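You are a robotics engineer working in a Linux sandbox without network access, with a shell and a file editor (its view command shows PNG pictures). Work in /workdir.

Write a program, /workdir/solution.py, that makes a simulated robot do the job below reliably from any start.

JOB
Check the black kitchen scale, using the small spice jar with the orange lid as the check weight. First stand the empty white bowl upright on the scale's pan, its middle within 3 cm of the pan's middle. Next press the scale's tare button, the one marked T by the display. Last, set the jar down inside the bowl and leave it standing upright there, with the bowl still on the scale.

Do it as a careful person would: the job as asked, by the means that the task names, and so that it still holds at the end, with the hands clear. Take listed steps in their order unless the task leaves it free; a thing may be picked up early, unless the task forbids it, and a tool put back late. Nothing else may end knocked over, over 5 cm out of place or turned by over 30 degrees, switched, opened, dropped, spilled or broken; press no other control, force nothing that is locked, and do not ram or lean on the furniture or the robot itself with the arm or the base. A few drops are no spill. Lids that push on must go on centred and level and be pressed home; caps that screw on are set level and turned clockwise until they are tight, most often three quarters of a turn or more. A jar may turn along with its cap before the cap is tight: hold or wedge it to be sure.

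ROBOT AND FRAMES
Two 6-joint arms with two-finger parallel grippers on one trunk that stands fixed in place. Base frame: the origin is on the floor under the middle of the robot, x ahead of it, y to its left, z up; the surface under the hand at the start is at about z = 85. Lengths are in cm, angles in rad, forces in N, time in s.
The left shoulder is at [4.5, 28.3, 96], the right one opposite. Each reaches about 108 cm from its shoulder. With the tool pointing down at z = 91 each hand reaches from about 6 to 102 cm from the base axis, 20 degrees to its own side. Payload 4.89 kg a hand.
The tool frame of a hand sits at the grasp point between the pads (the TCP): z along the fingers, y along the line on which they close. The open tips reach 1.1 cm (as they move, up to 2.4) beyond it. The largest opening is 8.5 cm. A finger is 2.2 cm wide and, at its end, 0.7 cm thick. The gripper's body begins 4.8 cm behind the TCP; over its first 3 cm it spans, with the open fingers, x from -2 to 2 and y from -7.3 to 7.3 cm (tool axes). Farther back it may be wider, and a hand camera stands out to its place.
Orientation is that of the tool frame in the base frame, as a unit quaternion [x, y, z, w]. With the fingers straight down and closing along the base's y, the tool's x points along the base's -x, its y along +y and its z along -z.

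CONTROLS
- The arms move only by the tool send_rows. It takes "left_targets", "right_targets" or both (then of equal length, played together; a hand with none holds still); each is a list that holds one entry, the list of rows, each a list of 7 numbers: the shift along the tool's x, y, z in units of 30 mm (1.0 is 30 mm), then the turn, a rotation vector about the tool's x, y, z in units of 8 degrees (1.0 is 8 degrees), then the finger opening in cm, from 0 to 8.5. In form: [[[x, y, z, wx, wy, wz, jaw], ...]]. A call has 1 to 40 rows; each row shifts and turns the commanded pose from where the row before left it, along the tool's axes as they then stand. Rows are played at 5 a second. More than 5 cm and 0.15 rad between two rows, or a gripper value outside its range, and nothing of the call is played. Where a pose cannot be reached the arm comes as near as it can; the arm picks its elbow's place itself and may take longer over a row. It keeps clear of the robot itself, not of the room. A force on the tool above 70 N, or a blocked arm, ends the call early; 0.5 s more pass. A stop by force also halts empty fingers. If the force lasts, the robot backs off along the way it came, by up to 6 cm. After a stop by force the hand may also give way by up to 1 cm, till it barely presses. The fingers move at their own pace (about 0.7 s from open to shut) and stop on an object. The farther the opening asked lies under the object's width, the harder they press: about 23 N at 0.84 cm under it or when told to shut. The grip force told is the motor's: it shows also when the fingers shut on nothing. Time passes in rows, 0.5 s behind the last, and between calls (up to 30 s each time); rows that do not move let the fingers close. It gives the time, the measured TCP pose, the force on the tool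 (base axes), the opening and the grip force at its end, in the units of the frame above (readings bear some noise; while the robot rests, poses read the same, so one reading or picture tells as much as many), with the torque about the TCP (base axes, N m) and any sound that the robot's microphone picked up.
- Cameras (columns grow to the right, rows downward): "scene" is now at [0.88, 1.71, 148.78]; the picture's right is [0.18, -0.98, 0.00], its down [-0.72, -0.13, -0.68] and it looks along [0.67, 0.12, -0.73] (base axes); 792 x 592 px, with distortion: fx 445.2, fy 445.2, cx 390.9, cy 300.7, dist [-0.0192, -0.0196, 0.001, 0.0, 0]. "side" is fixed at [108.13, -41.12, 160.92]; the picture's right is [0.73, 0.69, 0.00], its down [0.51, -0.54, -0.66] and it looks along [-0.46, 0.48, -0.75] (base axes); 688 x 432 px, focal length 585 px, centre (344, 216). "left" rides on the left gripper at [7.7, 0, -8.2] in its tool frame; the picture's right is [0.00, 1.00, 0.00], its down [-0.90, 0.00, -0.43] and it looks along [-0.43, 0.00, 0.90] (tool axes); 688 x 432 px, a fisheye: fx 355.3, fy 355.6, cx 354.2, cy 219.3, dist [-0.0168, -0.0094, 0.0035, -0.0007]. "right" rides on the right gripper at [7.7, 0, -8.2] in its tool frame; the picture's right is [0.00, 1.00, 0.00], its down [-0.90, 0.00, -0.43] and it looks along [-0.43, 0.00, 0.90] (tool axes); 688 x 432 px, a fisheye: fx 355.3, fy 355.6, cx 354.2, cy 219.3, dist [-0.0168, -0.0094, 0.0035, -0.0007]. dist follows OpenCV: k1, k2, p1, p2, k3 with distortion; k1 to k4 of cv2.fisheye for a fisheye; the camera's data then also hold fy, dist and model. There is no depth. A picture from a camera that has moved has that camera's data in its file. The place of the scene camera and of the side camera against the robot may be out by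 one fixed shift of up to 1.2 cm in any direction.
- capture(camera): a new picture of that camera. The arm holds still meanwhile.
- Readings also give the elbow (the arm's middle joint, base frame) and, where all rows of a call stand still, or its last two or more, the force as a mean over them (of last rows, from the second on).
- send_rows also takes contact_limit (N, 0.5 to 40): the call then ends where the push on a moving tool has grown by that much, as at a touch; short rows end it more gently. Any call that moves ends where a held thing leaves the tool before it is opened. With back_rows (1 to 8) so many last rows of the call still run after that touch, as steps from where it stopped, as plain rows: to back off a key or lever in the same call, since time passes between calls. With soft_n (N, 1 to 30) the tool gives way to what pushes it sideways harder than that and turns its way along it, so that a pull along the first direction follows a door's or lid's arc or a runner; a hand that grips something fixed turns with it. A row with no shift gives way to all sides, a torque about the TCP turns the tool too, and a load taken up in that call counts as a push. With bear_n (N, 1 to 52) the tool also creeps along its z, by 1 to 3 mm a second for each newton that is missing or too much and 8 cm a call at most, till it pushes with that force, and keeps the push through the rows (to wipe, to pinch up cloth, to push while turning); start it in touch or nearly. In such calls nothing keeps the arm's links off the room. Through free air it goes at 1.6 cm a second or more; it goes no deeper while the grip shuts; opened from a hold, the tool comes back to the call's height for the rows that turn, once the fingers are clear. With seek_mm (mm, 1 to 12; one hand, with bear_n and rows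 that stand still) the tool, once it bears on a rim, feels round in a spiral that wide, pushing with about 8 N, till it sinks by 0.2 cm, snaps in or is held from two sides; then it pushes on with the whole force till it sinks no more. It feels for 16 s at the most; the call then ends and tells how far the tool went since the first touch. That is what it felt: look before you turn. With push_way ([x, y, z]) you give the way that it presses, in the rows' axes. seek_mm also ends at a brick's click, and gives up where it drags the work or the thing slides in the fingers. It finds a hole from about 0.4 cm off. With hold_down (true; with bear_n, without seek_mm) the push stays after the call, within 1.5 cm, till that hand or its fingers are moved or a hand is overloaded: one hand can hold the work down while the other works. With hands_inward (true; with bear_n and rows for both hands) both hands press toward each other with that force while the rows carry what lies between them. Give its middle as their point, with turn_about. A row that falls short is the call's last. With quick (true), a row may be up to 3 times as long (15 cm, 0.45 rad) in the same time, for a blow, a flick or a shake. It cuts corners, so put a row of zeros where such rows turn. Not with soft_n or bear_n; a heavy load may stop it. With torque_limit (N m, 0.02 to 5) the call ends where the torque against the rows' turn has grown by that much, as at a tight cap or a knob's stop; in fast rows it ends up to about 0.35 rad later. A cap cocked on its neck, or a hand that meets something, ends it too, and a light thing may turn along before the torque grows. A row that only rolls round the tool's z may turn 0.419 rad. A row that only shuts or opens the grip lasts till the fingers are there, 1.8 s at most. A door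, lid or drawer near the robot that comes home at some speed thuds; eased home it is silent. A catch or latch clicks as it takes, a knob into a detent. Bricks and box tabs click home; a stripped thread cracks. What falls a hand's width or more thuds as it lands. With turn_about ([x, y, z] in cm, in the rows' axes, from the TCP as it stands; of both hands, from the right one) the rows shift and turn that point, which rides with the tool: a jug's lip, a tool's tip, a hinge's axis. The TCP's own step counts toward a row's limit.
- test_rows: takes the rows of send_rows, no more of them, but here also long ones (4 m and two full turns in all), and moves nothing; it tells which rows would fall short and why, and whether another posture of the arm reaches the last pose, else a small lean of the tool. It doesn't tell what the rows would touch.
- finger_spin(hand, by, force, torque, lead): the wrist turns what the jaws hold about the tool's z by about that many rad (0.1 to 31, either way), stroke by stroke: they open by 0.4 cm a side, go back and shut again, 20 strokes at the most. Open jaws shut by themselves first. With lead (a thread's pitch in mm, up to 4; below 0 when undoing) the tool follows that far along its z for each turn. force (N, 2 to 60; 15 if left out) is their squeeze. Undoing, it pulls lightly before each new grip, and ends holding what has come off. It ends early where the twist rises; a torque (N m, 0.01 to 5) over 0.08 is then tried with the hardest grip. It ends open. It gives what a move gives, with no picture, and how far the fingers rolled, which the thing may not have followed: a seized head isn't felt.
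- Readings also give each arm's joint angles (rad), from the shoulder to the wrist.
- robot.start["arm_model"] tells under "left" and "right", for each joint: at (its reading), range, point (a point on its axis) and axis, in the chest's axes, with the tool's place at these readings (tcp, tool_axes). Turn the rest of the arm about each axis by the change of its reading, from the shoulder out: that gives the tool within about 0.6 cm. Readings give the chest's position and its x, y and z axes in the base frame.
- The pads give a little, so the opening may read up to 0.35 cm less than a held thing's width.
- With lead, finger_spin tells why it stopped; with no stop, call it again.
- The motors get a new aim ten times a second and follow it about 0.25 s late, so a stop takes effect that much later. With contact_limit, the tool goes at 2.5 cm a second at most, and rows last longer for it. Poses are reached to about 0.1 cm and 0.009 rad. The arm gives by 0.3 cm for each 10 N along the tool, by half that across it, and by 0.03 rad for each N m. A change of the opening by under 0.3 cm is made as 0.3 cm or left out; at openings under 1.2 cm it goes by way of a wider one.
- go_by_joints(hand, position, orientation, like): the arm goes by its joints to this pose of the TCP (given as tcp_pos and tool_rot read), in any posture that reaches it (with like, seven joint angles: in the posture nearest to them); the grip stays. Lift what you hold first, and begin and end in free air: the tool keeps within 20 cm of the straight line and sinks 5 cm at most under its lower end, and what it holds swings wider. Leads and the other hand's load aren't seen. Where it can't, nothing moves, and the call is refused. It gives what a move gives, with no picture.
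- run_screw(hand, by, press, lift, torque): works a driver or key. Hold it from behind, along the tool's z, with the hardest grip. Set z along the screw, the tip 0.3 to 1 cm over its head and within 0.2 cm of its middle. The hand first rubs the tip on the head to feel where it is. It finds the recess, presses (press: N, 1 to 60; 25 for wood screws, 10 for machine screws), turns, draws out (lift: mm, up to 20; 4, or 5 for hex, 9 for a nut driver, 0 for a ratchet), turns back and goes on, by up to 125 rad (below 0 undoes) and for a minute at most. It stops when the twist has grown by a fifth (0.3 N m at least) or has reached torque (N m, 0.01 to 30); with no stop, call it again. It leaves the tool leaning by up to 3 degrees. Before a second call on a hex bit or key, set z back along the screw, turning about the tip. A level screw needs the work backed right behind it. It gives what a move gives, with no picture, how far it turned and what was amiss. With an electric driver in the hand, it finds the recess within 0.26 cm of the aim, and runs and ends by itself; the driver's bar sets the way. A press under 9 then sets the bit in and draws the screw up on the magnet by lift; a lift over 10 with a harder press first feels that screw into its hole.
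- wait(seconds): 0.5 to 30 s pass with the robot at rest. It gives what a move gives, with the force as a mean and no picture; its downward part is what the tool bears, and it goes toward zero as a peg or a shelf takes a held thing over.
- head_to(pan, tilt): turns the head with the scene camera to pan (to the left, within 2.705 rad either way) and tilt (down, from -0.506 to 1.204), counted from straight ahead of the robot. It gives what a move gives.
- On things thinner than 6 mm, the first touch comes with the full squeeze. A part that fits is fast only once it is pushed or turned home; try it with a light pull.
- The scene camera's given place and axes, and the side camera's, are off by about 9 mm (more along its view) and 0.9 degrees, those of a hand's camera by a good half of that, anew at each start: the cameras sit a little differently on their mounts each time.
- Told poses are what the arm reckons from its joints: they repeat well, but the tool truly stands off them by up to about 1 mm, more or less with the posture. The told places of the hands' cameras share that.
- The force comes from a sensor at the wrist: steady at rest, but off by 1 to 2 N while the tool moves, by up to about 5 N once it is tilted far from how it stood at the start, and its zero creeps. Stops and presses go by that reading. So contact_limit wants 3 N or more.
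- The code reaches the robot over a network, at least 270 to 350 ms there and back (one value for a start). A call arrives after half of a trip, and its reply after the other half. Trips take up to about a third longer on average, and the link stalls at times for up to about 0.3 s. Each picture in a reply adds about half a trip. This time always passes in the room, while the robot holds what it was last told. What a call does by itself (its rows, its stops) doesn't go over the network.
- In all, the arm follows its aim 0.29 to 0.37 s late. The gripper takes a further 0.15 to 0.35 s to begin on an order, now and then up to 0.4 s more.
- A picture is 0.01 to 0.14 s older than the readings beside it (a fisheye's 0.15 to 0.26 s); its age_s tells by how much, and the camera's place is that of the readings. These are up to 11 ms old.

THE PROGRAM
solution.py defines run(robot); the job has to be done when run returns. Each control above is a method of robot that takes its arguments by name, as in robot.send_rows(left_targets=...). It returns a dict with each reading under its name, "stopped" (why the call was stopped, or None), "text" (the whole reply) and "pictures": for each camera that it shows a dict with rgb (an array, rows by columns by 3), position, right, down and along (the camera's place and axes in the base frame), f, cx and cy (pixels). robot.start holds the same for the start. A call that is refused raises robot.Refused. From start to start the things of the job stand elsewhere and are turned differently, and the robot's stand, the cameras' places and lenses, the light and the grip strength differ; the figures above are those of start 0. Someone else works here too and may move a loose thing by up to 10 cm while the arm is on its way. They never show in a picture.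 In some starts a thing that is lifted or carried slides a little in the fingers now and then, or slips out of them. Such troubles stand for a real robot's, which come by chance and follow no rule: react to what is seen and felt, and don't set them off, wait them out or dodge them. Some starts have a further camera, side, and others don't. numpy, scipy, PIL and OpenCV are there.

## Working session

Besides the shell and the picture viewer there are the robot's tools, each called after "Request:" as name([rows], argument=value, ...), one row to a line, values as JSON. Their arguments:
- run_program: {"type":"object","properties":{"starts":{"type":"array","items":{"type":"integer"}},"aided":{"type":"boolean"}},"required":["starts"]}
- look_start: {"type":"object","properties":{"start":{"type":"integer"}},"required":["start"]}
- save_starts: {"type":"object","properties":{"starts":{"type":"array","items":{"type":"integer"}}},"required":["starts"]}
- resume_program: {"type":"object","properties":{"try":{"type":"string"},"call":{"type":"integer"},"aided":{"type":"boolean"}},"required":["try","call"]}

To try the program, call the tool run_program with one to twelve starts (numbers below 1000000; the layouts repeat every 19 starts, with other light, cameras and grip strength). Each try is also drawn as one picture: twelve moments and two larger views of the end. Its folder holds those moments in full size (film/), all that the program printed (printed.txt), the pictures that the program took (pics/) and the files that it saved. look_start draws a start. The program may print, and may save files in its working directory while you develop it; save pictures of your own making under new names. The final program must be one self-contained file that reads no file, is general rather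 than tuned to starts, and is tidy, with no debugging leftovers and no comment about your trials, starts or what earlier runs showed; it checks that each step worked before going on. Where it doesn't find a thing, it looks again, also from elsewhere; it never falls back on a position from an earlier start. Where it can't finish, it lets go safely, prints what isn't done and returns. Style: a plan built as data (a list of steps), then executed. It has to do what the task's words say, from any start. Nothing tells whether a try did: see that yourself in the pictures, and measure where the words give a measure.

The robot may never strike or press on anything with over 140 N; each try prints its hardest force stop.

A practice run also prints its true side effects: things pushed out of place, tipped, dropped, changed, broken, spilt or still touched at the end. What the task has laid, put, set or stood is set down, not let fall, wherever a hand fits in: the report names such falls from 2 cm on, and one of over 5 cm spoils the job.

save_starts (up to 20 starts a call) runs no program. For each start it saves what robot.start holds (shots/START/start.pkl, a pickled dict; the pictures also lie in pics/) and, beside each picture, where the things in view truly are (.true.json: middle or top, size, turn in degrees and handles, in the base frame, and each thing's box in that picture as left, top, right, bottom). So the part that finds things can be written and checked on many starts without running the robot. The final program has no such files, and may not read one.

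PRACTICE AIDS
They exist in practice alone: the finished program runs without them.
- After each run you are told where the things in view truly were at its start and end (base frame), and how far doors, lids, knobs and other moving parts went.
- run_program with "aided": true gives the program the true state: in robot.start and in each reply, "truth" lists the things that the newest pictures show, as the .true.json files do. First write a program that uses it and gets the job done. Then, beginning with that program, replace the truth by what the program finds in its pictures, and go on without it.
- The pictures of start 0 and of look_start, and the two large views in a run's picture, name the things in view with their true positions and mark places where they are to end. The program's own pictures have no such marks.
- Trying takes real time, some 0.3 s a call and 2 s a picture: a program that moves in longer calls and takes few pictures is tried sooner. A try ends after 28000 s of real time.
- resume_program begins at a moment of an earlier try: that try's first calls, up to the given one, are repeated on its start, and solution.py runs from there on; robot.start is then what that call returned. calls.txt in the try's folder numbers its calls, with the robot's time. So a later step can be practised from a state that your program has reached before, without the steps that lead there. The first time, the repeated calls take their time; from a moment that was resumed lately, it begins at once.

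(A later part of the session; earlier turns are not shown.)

```bash
cd /workdir/runs/002_start3; ls . pics | head -80; grep -v '^\(left\|right\)_\|^chest' printed.txt | cut -c1-330 | head -60; head -12 calls.txt | cut -c1-200
```

```text
.:
calls.txt
film
film.png
pics
printed.txt
solution.py

pics:
000_left.json
000_left.png
000_right.json
000_right.png
000_scene.json
000_scene.png
000_side.json
000_side.png
003_left.json
003_left.png
006_left.json
006_left.png
008_left.json
008_left.png
012_left.json
012_left.png
015_side.json
015_side.png
017_side.json
017_side.png
018_left.json
018_left.png
021_side.json
021_side.png
022_left.json
022_left.png
025_side.json
025_side.png
027_side.json
027_side.png
031_side.json
031_side.png
034_left.json
034_left.png
036_left.json
036_left.png
040_side.json
040_side.png
041_left.json
041_left.png
045_left.json
045_left.png
049_left.json
049_left.png
051_left.json
051_left.png
054_left.json
054_left.png
058_side.json
058_side.png
062_left.json
062_left.png
<class 'list'>
t 2.6 right want [ 45 -40 115] at [44.97, -39.97, 115.01] F [0.7, 1.2, 0.0] T [-0.16, 0.12, -0.01] open 8.51 0.0 stop None []
time_s: 2.6
right joints allow a turn about the tool's z of: [3.316, -2.618]
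head pan, tilt: [0.098, 0.75]
['stopped', 'text', 'time_s', 'left_tcp_pos', 'left_tool_rot', 'left_force', 'left_torque', 'left_opening', 'left_grasp_force', 'left_joint angles', 'left_elbow', 'right_tcp_pos', 'right_tool_rot', 'right_force', 'right_torque', 'right_opening', 'right_grasp_force', 'right_joint angles', 'right_elbow', "right joints allow a turn
t 4.5 left want [ 57.5  24.8 108. ] at [57.47, 24.8, 107.94] F [-0.4, 0.5, 0.7] T [-0.07, -0.07, 0.03] open 8.51 0.0 stop None []
taken
t 8.1 left want [ 77.    1.3 100. ] at [77.05, 1.27, 100.03] F [-0.3, 0.5, -0.1] T [-0.08, -0.04, 0.0] open 8.51 0.0 stop None []
t 10.6 left want [ 69.9 -10.  108. ] at [69.95, -9.93, 108.01] F [-0.7, 0.4, 0.0] T [-0.05, -0.09, 0.0] open 8.51 0.0 stop None []
every row is in reach
t 13.9 left want [ 61.82  -3.42 100.5 ] at [61.77, -3.5, 100.54] F [-1.3, -1.2, 0.1] T [0.17, -0.14, 0.07] open 4.05 0.1 stop None []
t 19.4 left want [64.47 -5.58 91.1 ] at [64.39, -5.55, 91.51] F [-2.0, -0.8, 1.1] T [0.11, -0.23, 0.08] open 4.05 0.1 stop stopped in row 11 (left hand): the force on the tool changed by as much as was asked; the commanded pose now lies on the row's line, as far along as the tool got []
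t 21.9 left want  at [64.38, -5.55, 91.51] F [-2.0, -0.5, 0.1] T [0.08, -0.24, 0.09] open 0.0 19.0 stop None []
t 25.5 left want [64.47 -5.58 95.1 ] at [64.5, -5.55, 95.1] F [-1.4, -0.8, -1.2] T [0.08, -0.2, 0.07] open 0.0 20.2 stop None []
{'name': 'cereal bowl', 'centre': [67.8, -4.2, 88.4], 'size': [15.0, 14.8, 6.8], 'yaw': -143.0, 'tilt': 0, 'foot_top_z': [85.0, 91.8]}
t 31.3 left want [75.07 17.02 95.1 ] at [75.03, 17.0, 95.02] F [-1.7, -1.1, -0.1] T [0.16, -0.22, 0.09] open 0.0 19.5 stop None []
{'name': 'cereal bowl', 'centre': [67.8, -4.2, 88.4], 'size': [15.0, 14.8, 6.8], 'yaw': -143.0, 'tilt': 0, 'foot_top_z': [85.0, 91.8]}
t 34.6 left want [75.07 17.02 92.1 ] at [75.01, 16.97, 92.1] F [-1.6, -1.4, 0.0] T [0.18, -0.18, 0.1] open 0.0 19.8 stop None []
{'name': 'cereal bowl', 'centre': [67.8, -4.2, 88.4], 'size': [15.0, 14.8, 6.8], 'yaw': -143.0, 'tilt': 0, 'foot_top_z': [85.0, 91.8]}
t 37.2 left want  at [75.01, 16.97, 92.09] F [-1.6, -1.0, 0.3] T [0.15, -0.17, 0.1] open 3.48 0.0 stop None []
t 39.3 left want [72.89 18.7  99.61] at [72.94, 18.75, 99.54] F [-1.5, -1.7, -0.6] T [0.2, -0.18, 0.09] open 3.48 0.1 stop None []
{'name': 'cereal bowl', 'centre': [67.8, -4.2, 88.4], 'size': [15.0, 14.8, 6.8], 'yaw': -143.0, 'tilt': 0, 'foot_top_z': [85.0, 91.8]}
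t 42.2 left want [ 77.    1.3 104. ] at [76.99, 1.25, 104.09] F [-0.8, 0.4, 0.7] T [-0.06, -0.09, 0.0] open 3.48 0.0 stop None []
t 44.2 left want [77.   1.3 96. ] at [77.06, 1.3, 95.98] F [-0.7, -0.4, 0.4] T [0.05, -0.08, 0.01] open 0.0 22.2 stop None []
t 46.5 left want [77.   1.3 91. ] at [77.06, 1.33, 90.97] F [0.2, -0.1, 1.0] T [0.03, 0.03, 0.01] open 0.0 22.1 stop None []
t 49.8 left want [77.   1.3 88. ] at [77.0, 1.31, 89.38] F [-0.9, 0.3, 3.2] T [0.0, -0.03, -0.01] open 0.0 17.5 stop stopped in row 12 (left hand): the force on the tool changed by as much as was asked; the commanded pose now lies on the row's line, as far along as the tool got []
time_s: 49.8
left joints allow a turn about the tool's z of: [3.316, -2.618]
head pan, tilt: [0.098, 0.75]
heard: click
stopped in row 12 (left hand): the force on the tool changed by as much as was asked; the commanded pose now lies on the row's line, as far along as the tool got
{'name': 'kitchen scale tare button', 'centre': [77.0, 1.3, 86.8], 'handles': [[77.0, 1.3, 86.9]], 'moves': 'slides', 'axis': [0.0, 0.0, -1.0], 'now': 0.1, 'shut_open': [0.0, 0.2]}
t 52.6 left want [ 77.    1.3 104. ] at [77.05, 1.32, 103.85] F [-0.5, 0.4, -0.4] T [-0.05, -0.06, -0.01] open 0.0 21.6 stop None []
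t 55.1 left want  at [77.04, 1.31, 103.86] F [-0.7, 0.2, -0.3] T [-0.01, -0.08, 0.0] open 8.51 0.1 stop None []
t 58.7 left want [ 57.5  24.8 104. ] at [57.44, 24.83, 103.96] F [0.2, -0.4, 0.2] T [0.09, 0.04, 0.0] open 8.51 0.1 stop None []
t 61.0 left want [57.5 24.8 93.5] at [57.52, 24.79, 93.57] F [-0.1, 0.4, 0.6] T [-0.05, -0.02, 0.0] open 8.51 0.0 stop None []
t 63.7 left want  at [57.51, 24.79, 93.58] F [-0.1, 0.2, 0.7] T [0.0, 0.01, -0.01] open 4.29 26.6 stop None []
t 69.7 left want [ 80.5  12.6 105. ] at [80.55, 12.71, 104.86] F [-0.4, 0.3, -0.5] T [-0.05, -0.05, -0.02] open 4.29 26.8 stop None []
t 72.0 left want [80.5 12.6 97.5] at [80.49, 12.61, 97.48] F [-0.2, 0.1, 0.1] T [-0.01, -0.02, 0.0] open 4.29 26.5 stop None []
t 75.7 left want [80.5 12.6 95. ] at [80.5, 12.59, 95.38] F [-0.5, 0.5, 1.1] T [-0.07, -0.08, 0.0] open 4.29 26.5 stop stopped in row 13 (left hand): the force on the tool changed by as much as was asked; the commanded pose now lies on the row's line, as far along as the tool got []
{'name': 'spice jar', 'centre': [80.5, 12.7, 91.8], 'size': [4.3, 4.3, 10.0], 'yaw': 148.0, 'tilt': 0, 'foot_top_z': [86.8, 96.8]}
t 78.1 left want  at [80.5, 12.59, 95.38] F [-0.6, 0.3, 0.7] T [-0.04, -0.08, 0.01] open 7.04 0.0 stop None []
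t 80.8 left want [ 80.5  12.6 112. ] at [80.48, 12.62, 112.04] F [-0.7, 0.0, 0.5] T [0.01, -0.1, 0.0] open 7.04 0.0 stop None []
1 2.6 s send_rows
2 4.5 s send_rows
3 4.8 s capture
4 8.1 s send_rows
5 8.4 s capture
6 10.6 s send_rows
7 10.9 s capture
8 11.4 s test_rows
9 13.9 s send_rows
10 14.2 s capture
11 19.4 s send_rows
12 19.6 s capture
```

View /workdir/runs/002_start3/film.png

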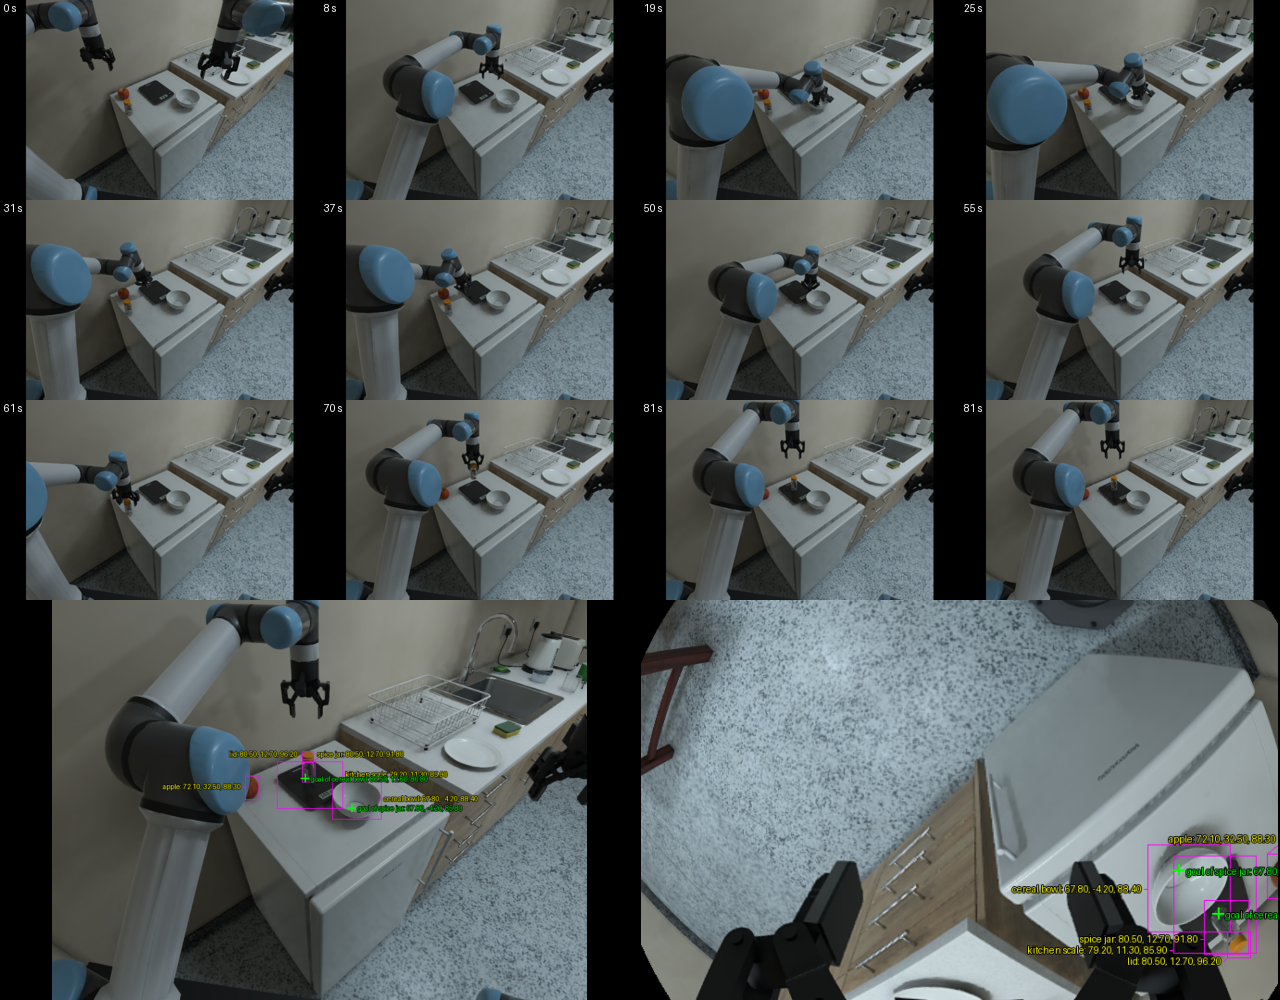

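```bash
cd /workdir; cat > dev/m.py <<'E'
import sys,cv2,numpy as np,glob,os
# usage: m.py out cols scale files...
out,n,sc=sys.argv[1],int(sys.argv[2]),float(sys.argv[3])
g=[]
for f in sys.argv[4:]:
    i=cv2.imread(f); i=cv2.resize(i,(int(688*sc),int(432*sc)),interpolation=cv2.INTER_AREA)
    cv2.putText(i,os.path.basename(f)[:-4],(5,20),0,.6,(0,0,255),2); g.append(i)
while len(g)%n: g.append(np.zeros_like(g[0]))
cv2.imwrite(out,np.vstack([np.hstack(g[k:k+n]) for k in range(0,len(g),n)]))
E
cd runs/002_start3/pics; python3 ../../../dev/m.py ../../../dev/a.png 2 1 003_left.png 006_left.png 008_left.png 012_left.png 036_left.png 041_left.png 054_left.png 062_left.png
```

```text
(no output)
```

View /workdir/dev/a.png

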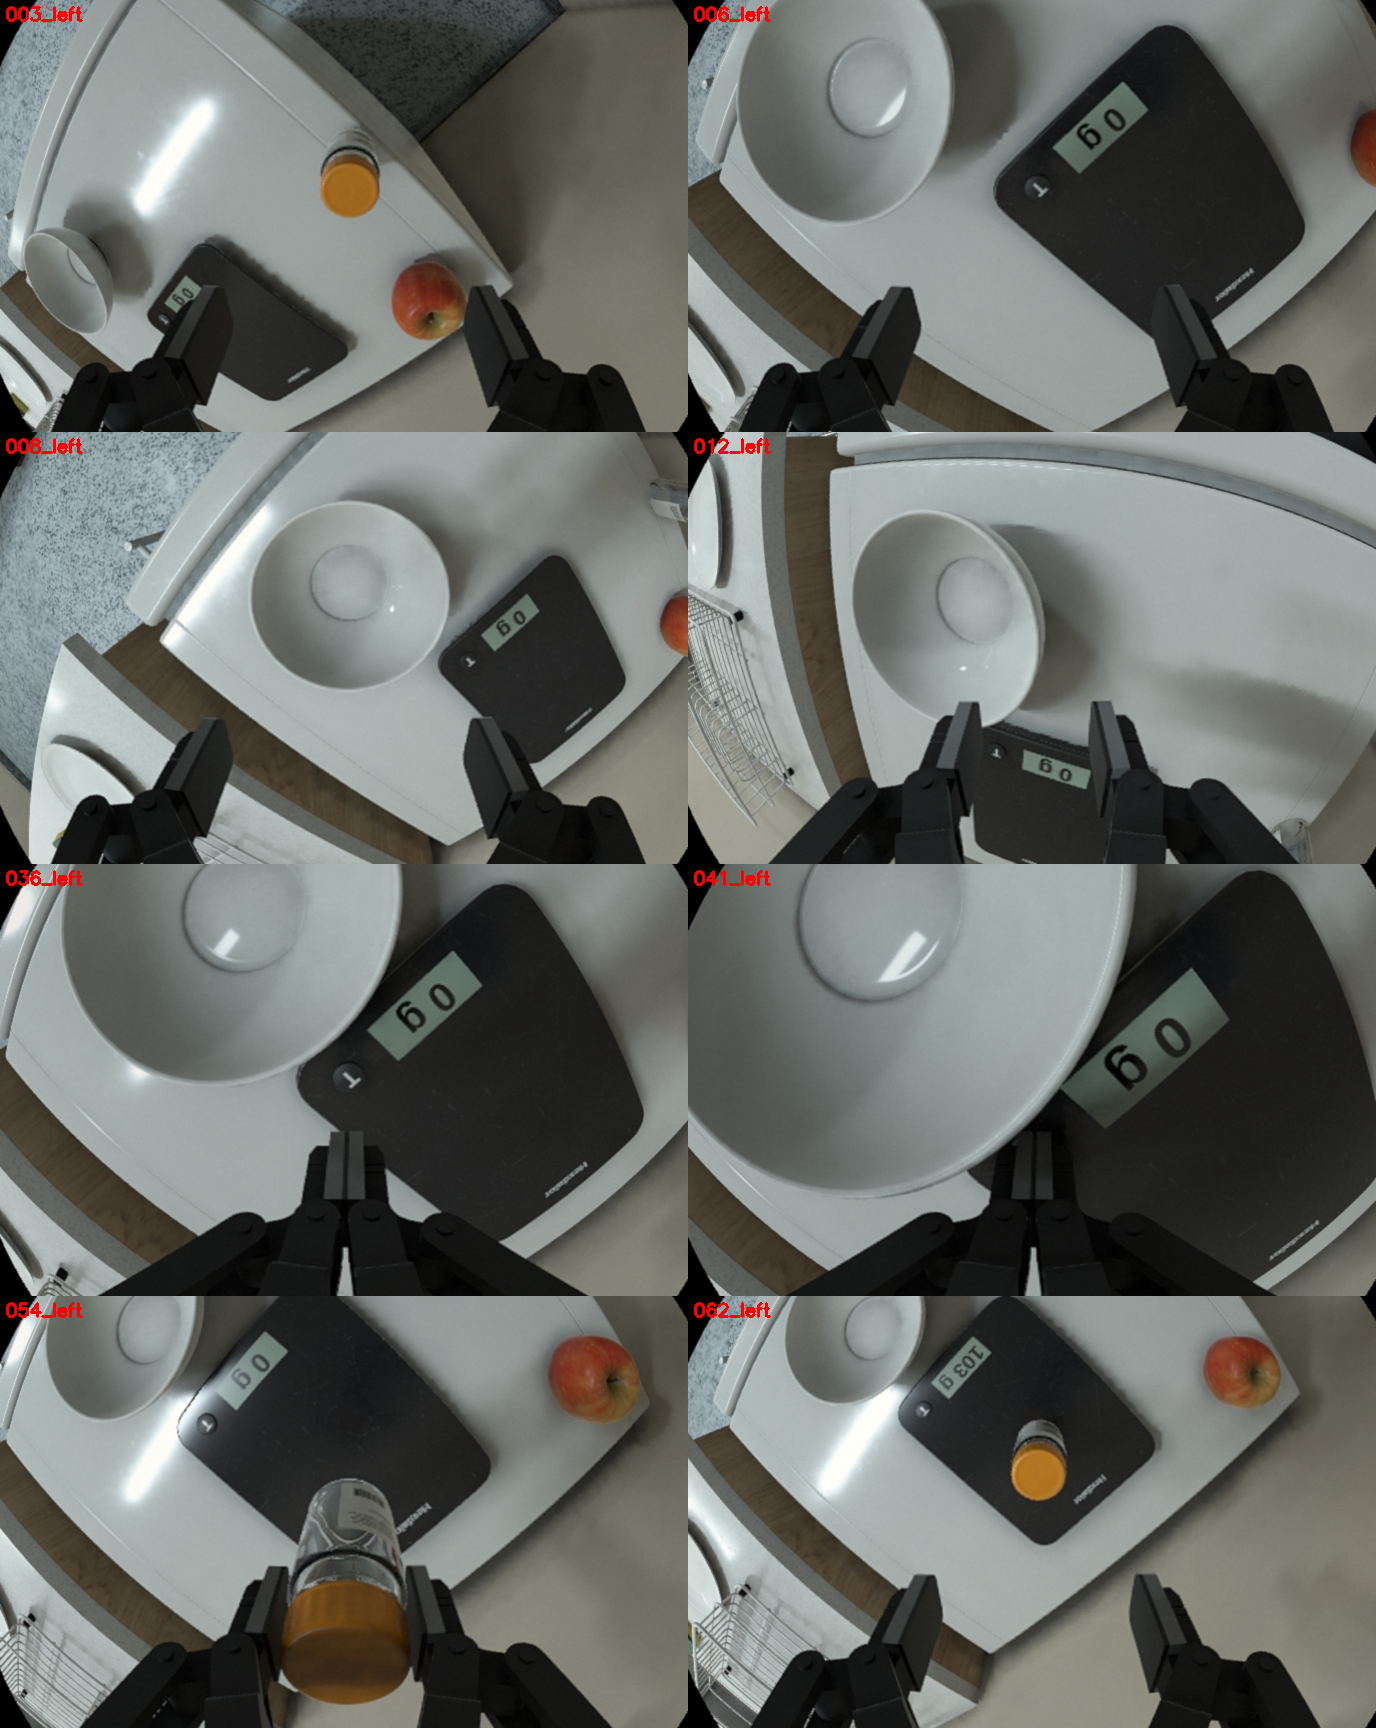

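```bash
cd /workdir; cat > dev/cam.py <<'E'
import numpy as np, cv2, json
def load(path):
    p=json.load(open(path[:-4]+'.json'))
    for k in ('position','right','down','along','dist'):
        if k in p: p[k]=np.array(p[k],float)
    p['rgb']=cv2.imread(path)[:,:,::-1].copy(); return p
def project(p,P):
    d=np.asarray(P,float)-p['position']
    x,y,z=d@p['right'],d@p['down'],d@p['along']
    k=p.get('dist'); fy=p.get('fy',p['f'])
    if p.get('model')=='fisheye':
        r=np.hypot(x,y)+1e-9; t=np.arctan2(r,z); t2=t*t
        s=t*(1+t2*(k[0]+t2*(k[1]+t2*(k[2]+t2*k[3]))))/r; x,y=x*s,y*s
    else:
        x,y=x/z,y/z
        if k is not None:
            r2=x*x+y*y; s=1+r2*(k[0]+r2*(k[1]+r2*k[4]))
            x,y=x*s+2*k[2]*x*y+k[3]*(r2+2*x*x),y*s+k[2]*(r2+2*y*y)+2*k[3]*x*y
    return np.stack([p['f']*x+p['cx'],fy*y+p['cy']],-1)
def circ(c,r,z,n=60):
    a=np.linspace(0,2*np.pi,n); return np.c_[c[0]+r*np.cos(a),c[1]+r*np.sin(a),np.full(n,z)]
def draw(im,p,P,col,sc=1):
    for q in project(p,P): cv2.circle(im,(int(round((q[0]+.5)*sc-.5)),int(round((q[1]+.5)*sc-.5))),1,col,-1)
E
cat > dev/t.py <<'E'
from cam import *
g=[]
for n in ('008_left','012_left','015_side','018_left'):
    p=load(f'../runs/002_start3/pics/{n}.png'); im=p['rgb'][:,:,::-1].copy()
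    draw(im,p,circ((69.9,-10),7.45,91.8),(0,0,255)); draw(im,p,circ((67.8,-4.2),7.45,91.8),(0,255,0)); g.append(im)
cv2.imwrite('a.png',np.vstack([np.hstack(g[:2]),np.hstack(g[2:])]))
E
cd dev; python3 t.py
```

```text
(no output)
```

View /workdir/dev/a.png

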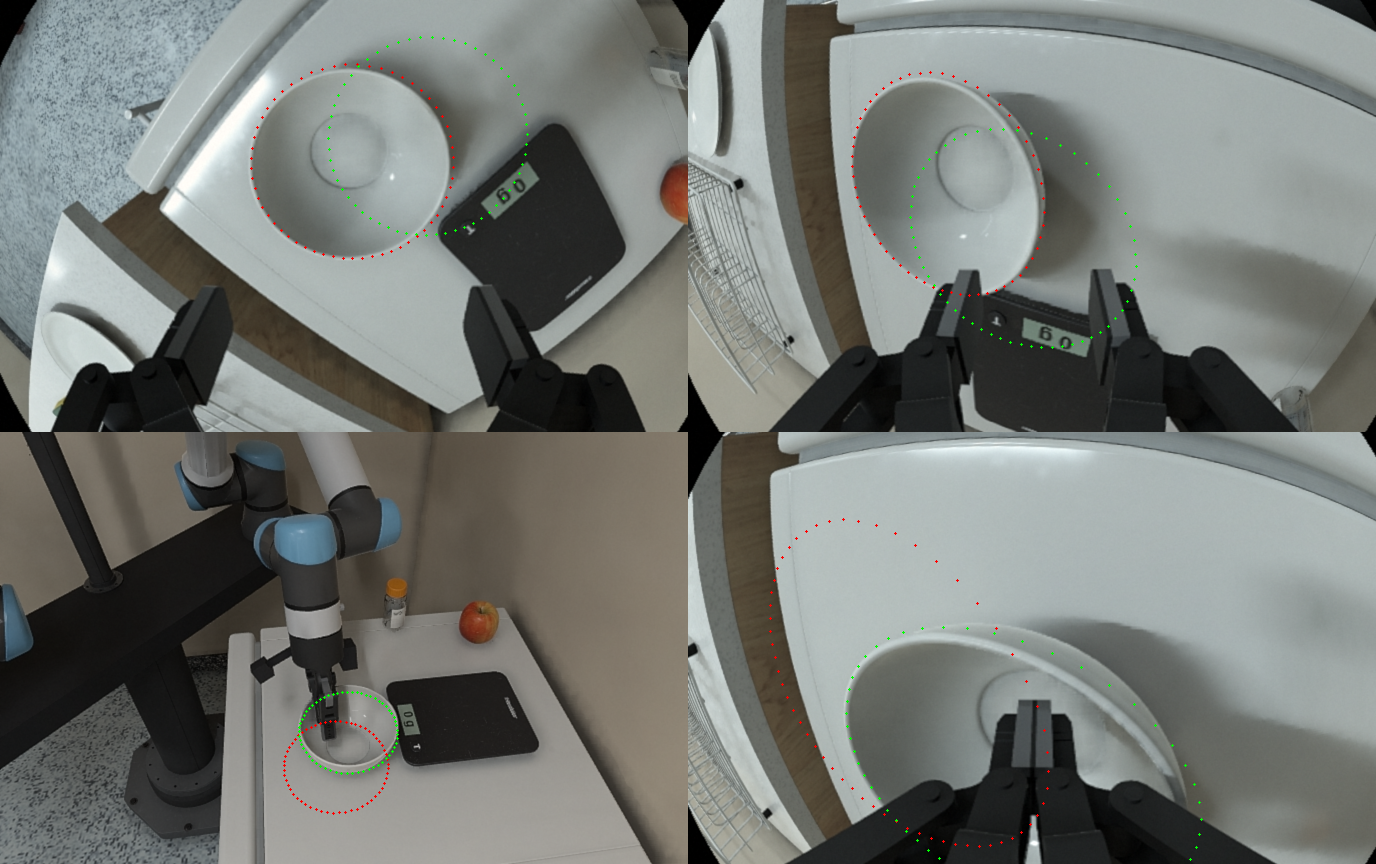

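```bash
cd /workdir/dev; cat > t.py <<'E'
from cam import *
def ortho(p,c,yaw,z,hw,hh,res):
    u,v=np.meshgrid(np.arange(-hw,hw,res),-np.arange(-hh,hh,res))
    cs,sn=np.cos(yaw),np.sin(yaw)
    P=np.stack([c[0]+cs*u-sn*v,c[1]+sn*u+cs*v,np.full(u.shape,z)],-1)
    q=project(p,P).astype(np.float32)
    im=cv2.remap(p['rgb'][:,:,::-1].copy(),q[...,0],q[...,1],cv2.INTER_CUBIC)
    im=np.clip((im/255.)**.6*255,0,255).astype(np.uint8)
    for k in range(-hw,hw):
        for l in range(-hh,hh):
            cv2.circle(im,(int((k+hw)/res),int((l+hh)/res)),2 if k==0 or l==0 else 1,(0,0,255) if k%5==0 and l%5==0 else (0,255,255),-1)
    return im
g=[]
for n in ('006_left','036_left'):
    p=load(f'../runs/002_start3/pics/{n}.png'); g.append(ortho(p,(79.2,11.3),np.radians(-45),86.8,11,13,.04))
p=load(f'../runs/002_start3/pics/008_left.png'); g.append(ortho(p,(69.9,-10),0,91.8,11,13,.04))
cv2.imwrite('a.png',np.hstack(g))
E
python3 t.py
cat > t2.py <<'E'
from cam import *
import sys
g=[]
for s,n,c in ((14,'left',(72.4,58)),(2,'right',(72.6,47)),(6,'scene',(75.7,-23.3)),(1,'left',(73.5,-10.9)),(17,'left',(65.1,-4.9)),(12,'right',(72.3,39.4))):
    p=load(f'../shots/{s}/pics/000_{n}.png'); im=cv2.resize(p['rgb'][:,:,::-1].copy(),None,fx=4,fy=4,interpolation=cv2.INTER_CUBIC)
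    im=np.clip((im/255.)**.7*255,0,255).astype(np.uint8)
    for r,z in ((7.45,91.8),(6.7,89.8),(5.5,87.8),(3.5,85)): draw(im,p,circ(c,r,z,40),(0,0,255),4)
    q=(project(p,[*c,89])*4).astype(int); im=cv2.copyMakeBorder(im,260,260,260,260,0); g.append(im[q[1]+40:q[1]+480,q[0]:q[0]+520])
cv2.imwrite('b.png',np.vstack([np.hstack(g[:3]),np.hstack(g[3:])]))
E
python3 t2.py
```

```text
(no output)
```

View /workdir/dev/a.png

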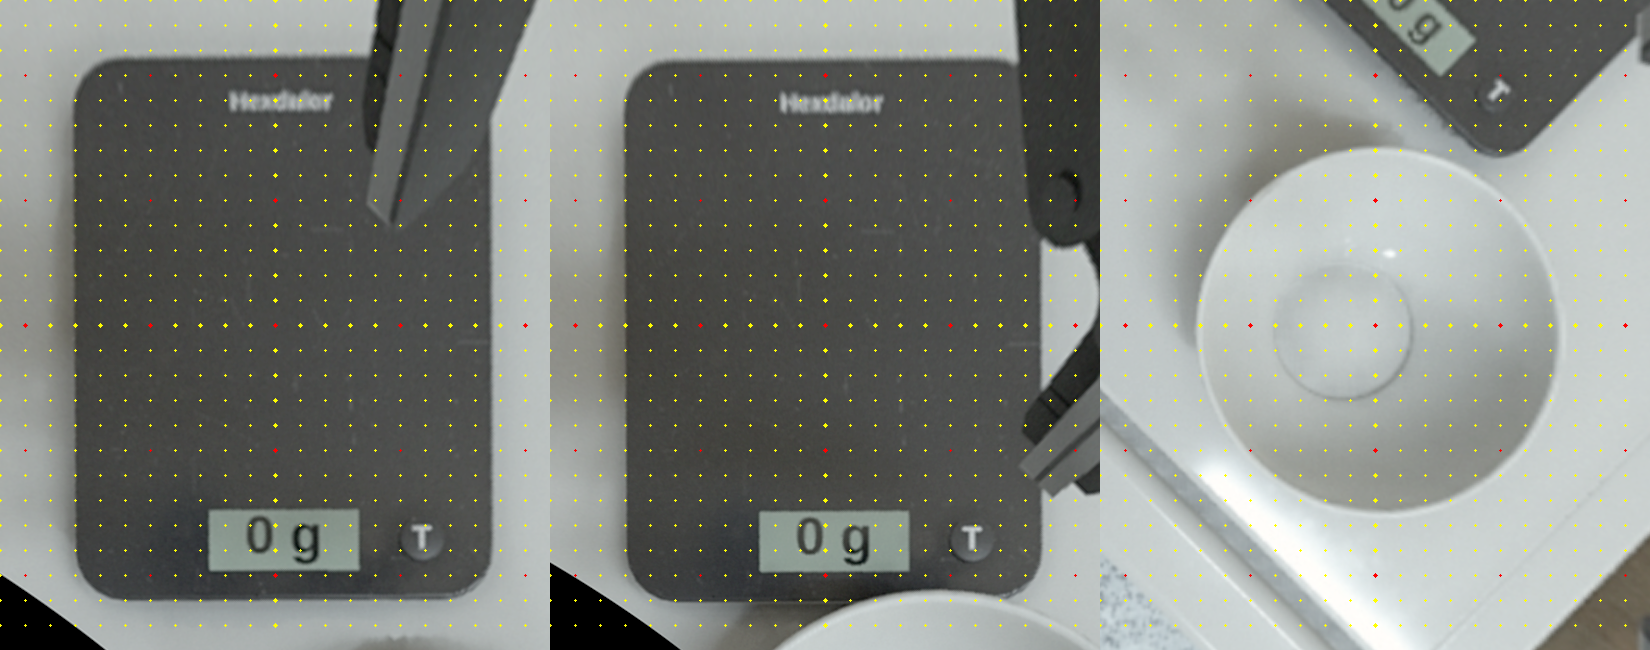

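View /workdir/dev/b.png

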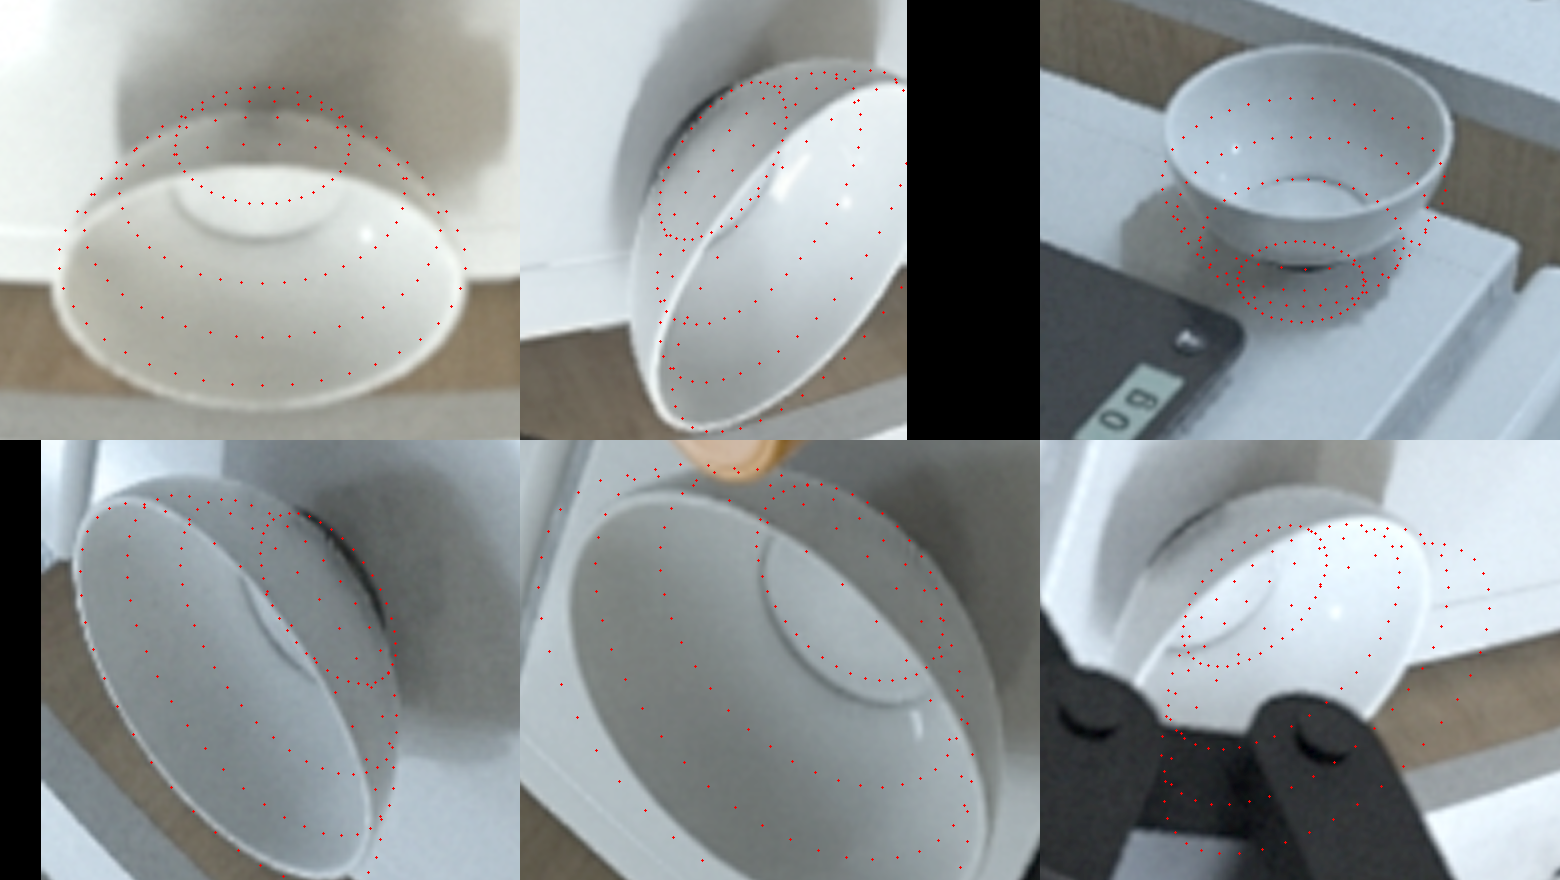

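Request:
save_starts(starts=[19,20,21,22,23,24,25,26,27,28,29,30,31,32,33,34,35,36,37])

```text
shots/19: start.pkl, pics/000_scene.true.json, pics/000_right.true.json, pics/000_left.true.json, pics/000_side.true.json
shots/20: start.pkl, pics/000_scene.true.json, pics/000_right.true.json, pics/000_left.true.json, pics/000_side.true.json
shots/21: start.pkl, pics/000_scene.true.json, pics/000_right.true.json, pics/000_left.true.json, pics/000_side.true.json
shots/22: start.pkl, pics/000_scene.true.json, pics/000_right.true.json, pics/000_left.true.json, pics/000_side.true.json
shots/23: start.pkl, pics/000_scene.true.json, pics/000_right.true.json, pics/000_left.true.json, pics/000_side.true.json
shots/24: start.pkl, pics/000_scene.true.json, pics/000_right.true.json, pics/000_left.true.json, pics/000_side.true.json
shots/25: start.pkl, pics/000_scene.true.json, pics/000_right.true.json, pics/000_left.true.json, pics/000_side.true.json
shots/26: start.pkl, pics/000_scene.true.json, pics/000_right.true.json, pics/000_left.true.json, pics/000_side.true.json
shots/27: start.pkl, pics/000_scene.true.json, pics/000_right.true.json, pics/000_left.true.json, pics/000_side.true.json
shots/28: start.pkl, pics/000_scene.true.json, pics/000_right.true.json, pics/000_left.true.json, pics/000_side.true.json
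shots/29: start.pkl, pics/000_scene.true.json, pics/000_right.true.json, pics/000_left.true.json, pics/000_side.true.json
shots/30: start.pkl, pics/000_scene.true.json, pics/000_right.true.json, pics/000_left.true.json, pics/000_side.true.json
shots/31: start.pkl, pics/000_scene.true.json, pics/000_right.true.json, pics/000_left.true.json, pics/000_side.true.json
shots/32: start.pkl, pics/000_scene.true.json, pics/000_right.true.json, pics/000_left.true.json, pics/000_side.true.json
shots/33: start.pkl, pics/000_scene.true.json, pics/000_right.true.json, pics/000_left.true.json, pics/000_side.true.json
shots/34: start.pkl, pics/000_scene.true.json, pics/000_right.true.json, pics/000_left.true.json, pics/000_side.true.json
shots/35: start.pkl, pics/000_scene.true.json, pics/000_right.true.json, pics/000_left.true.json, pics/000_side.true.json
shots/36: start.pkl, pics/000_scene.true.json, pics/000_right.true.json, pics/000_left.true.json, pics/000_side.true.json
shots/37: start.pkl, pics/000_scene.true.json, pics/000_right.true.json, pics/000_left.true.json, pics/000_side.true.json
```

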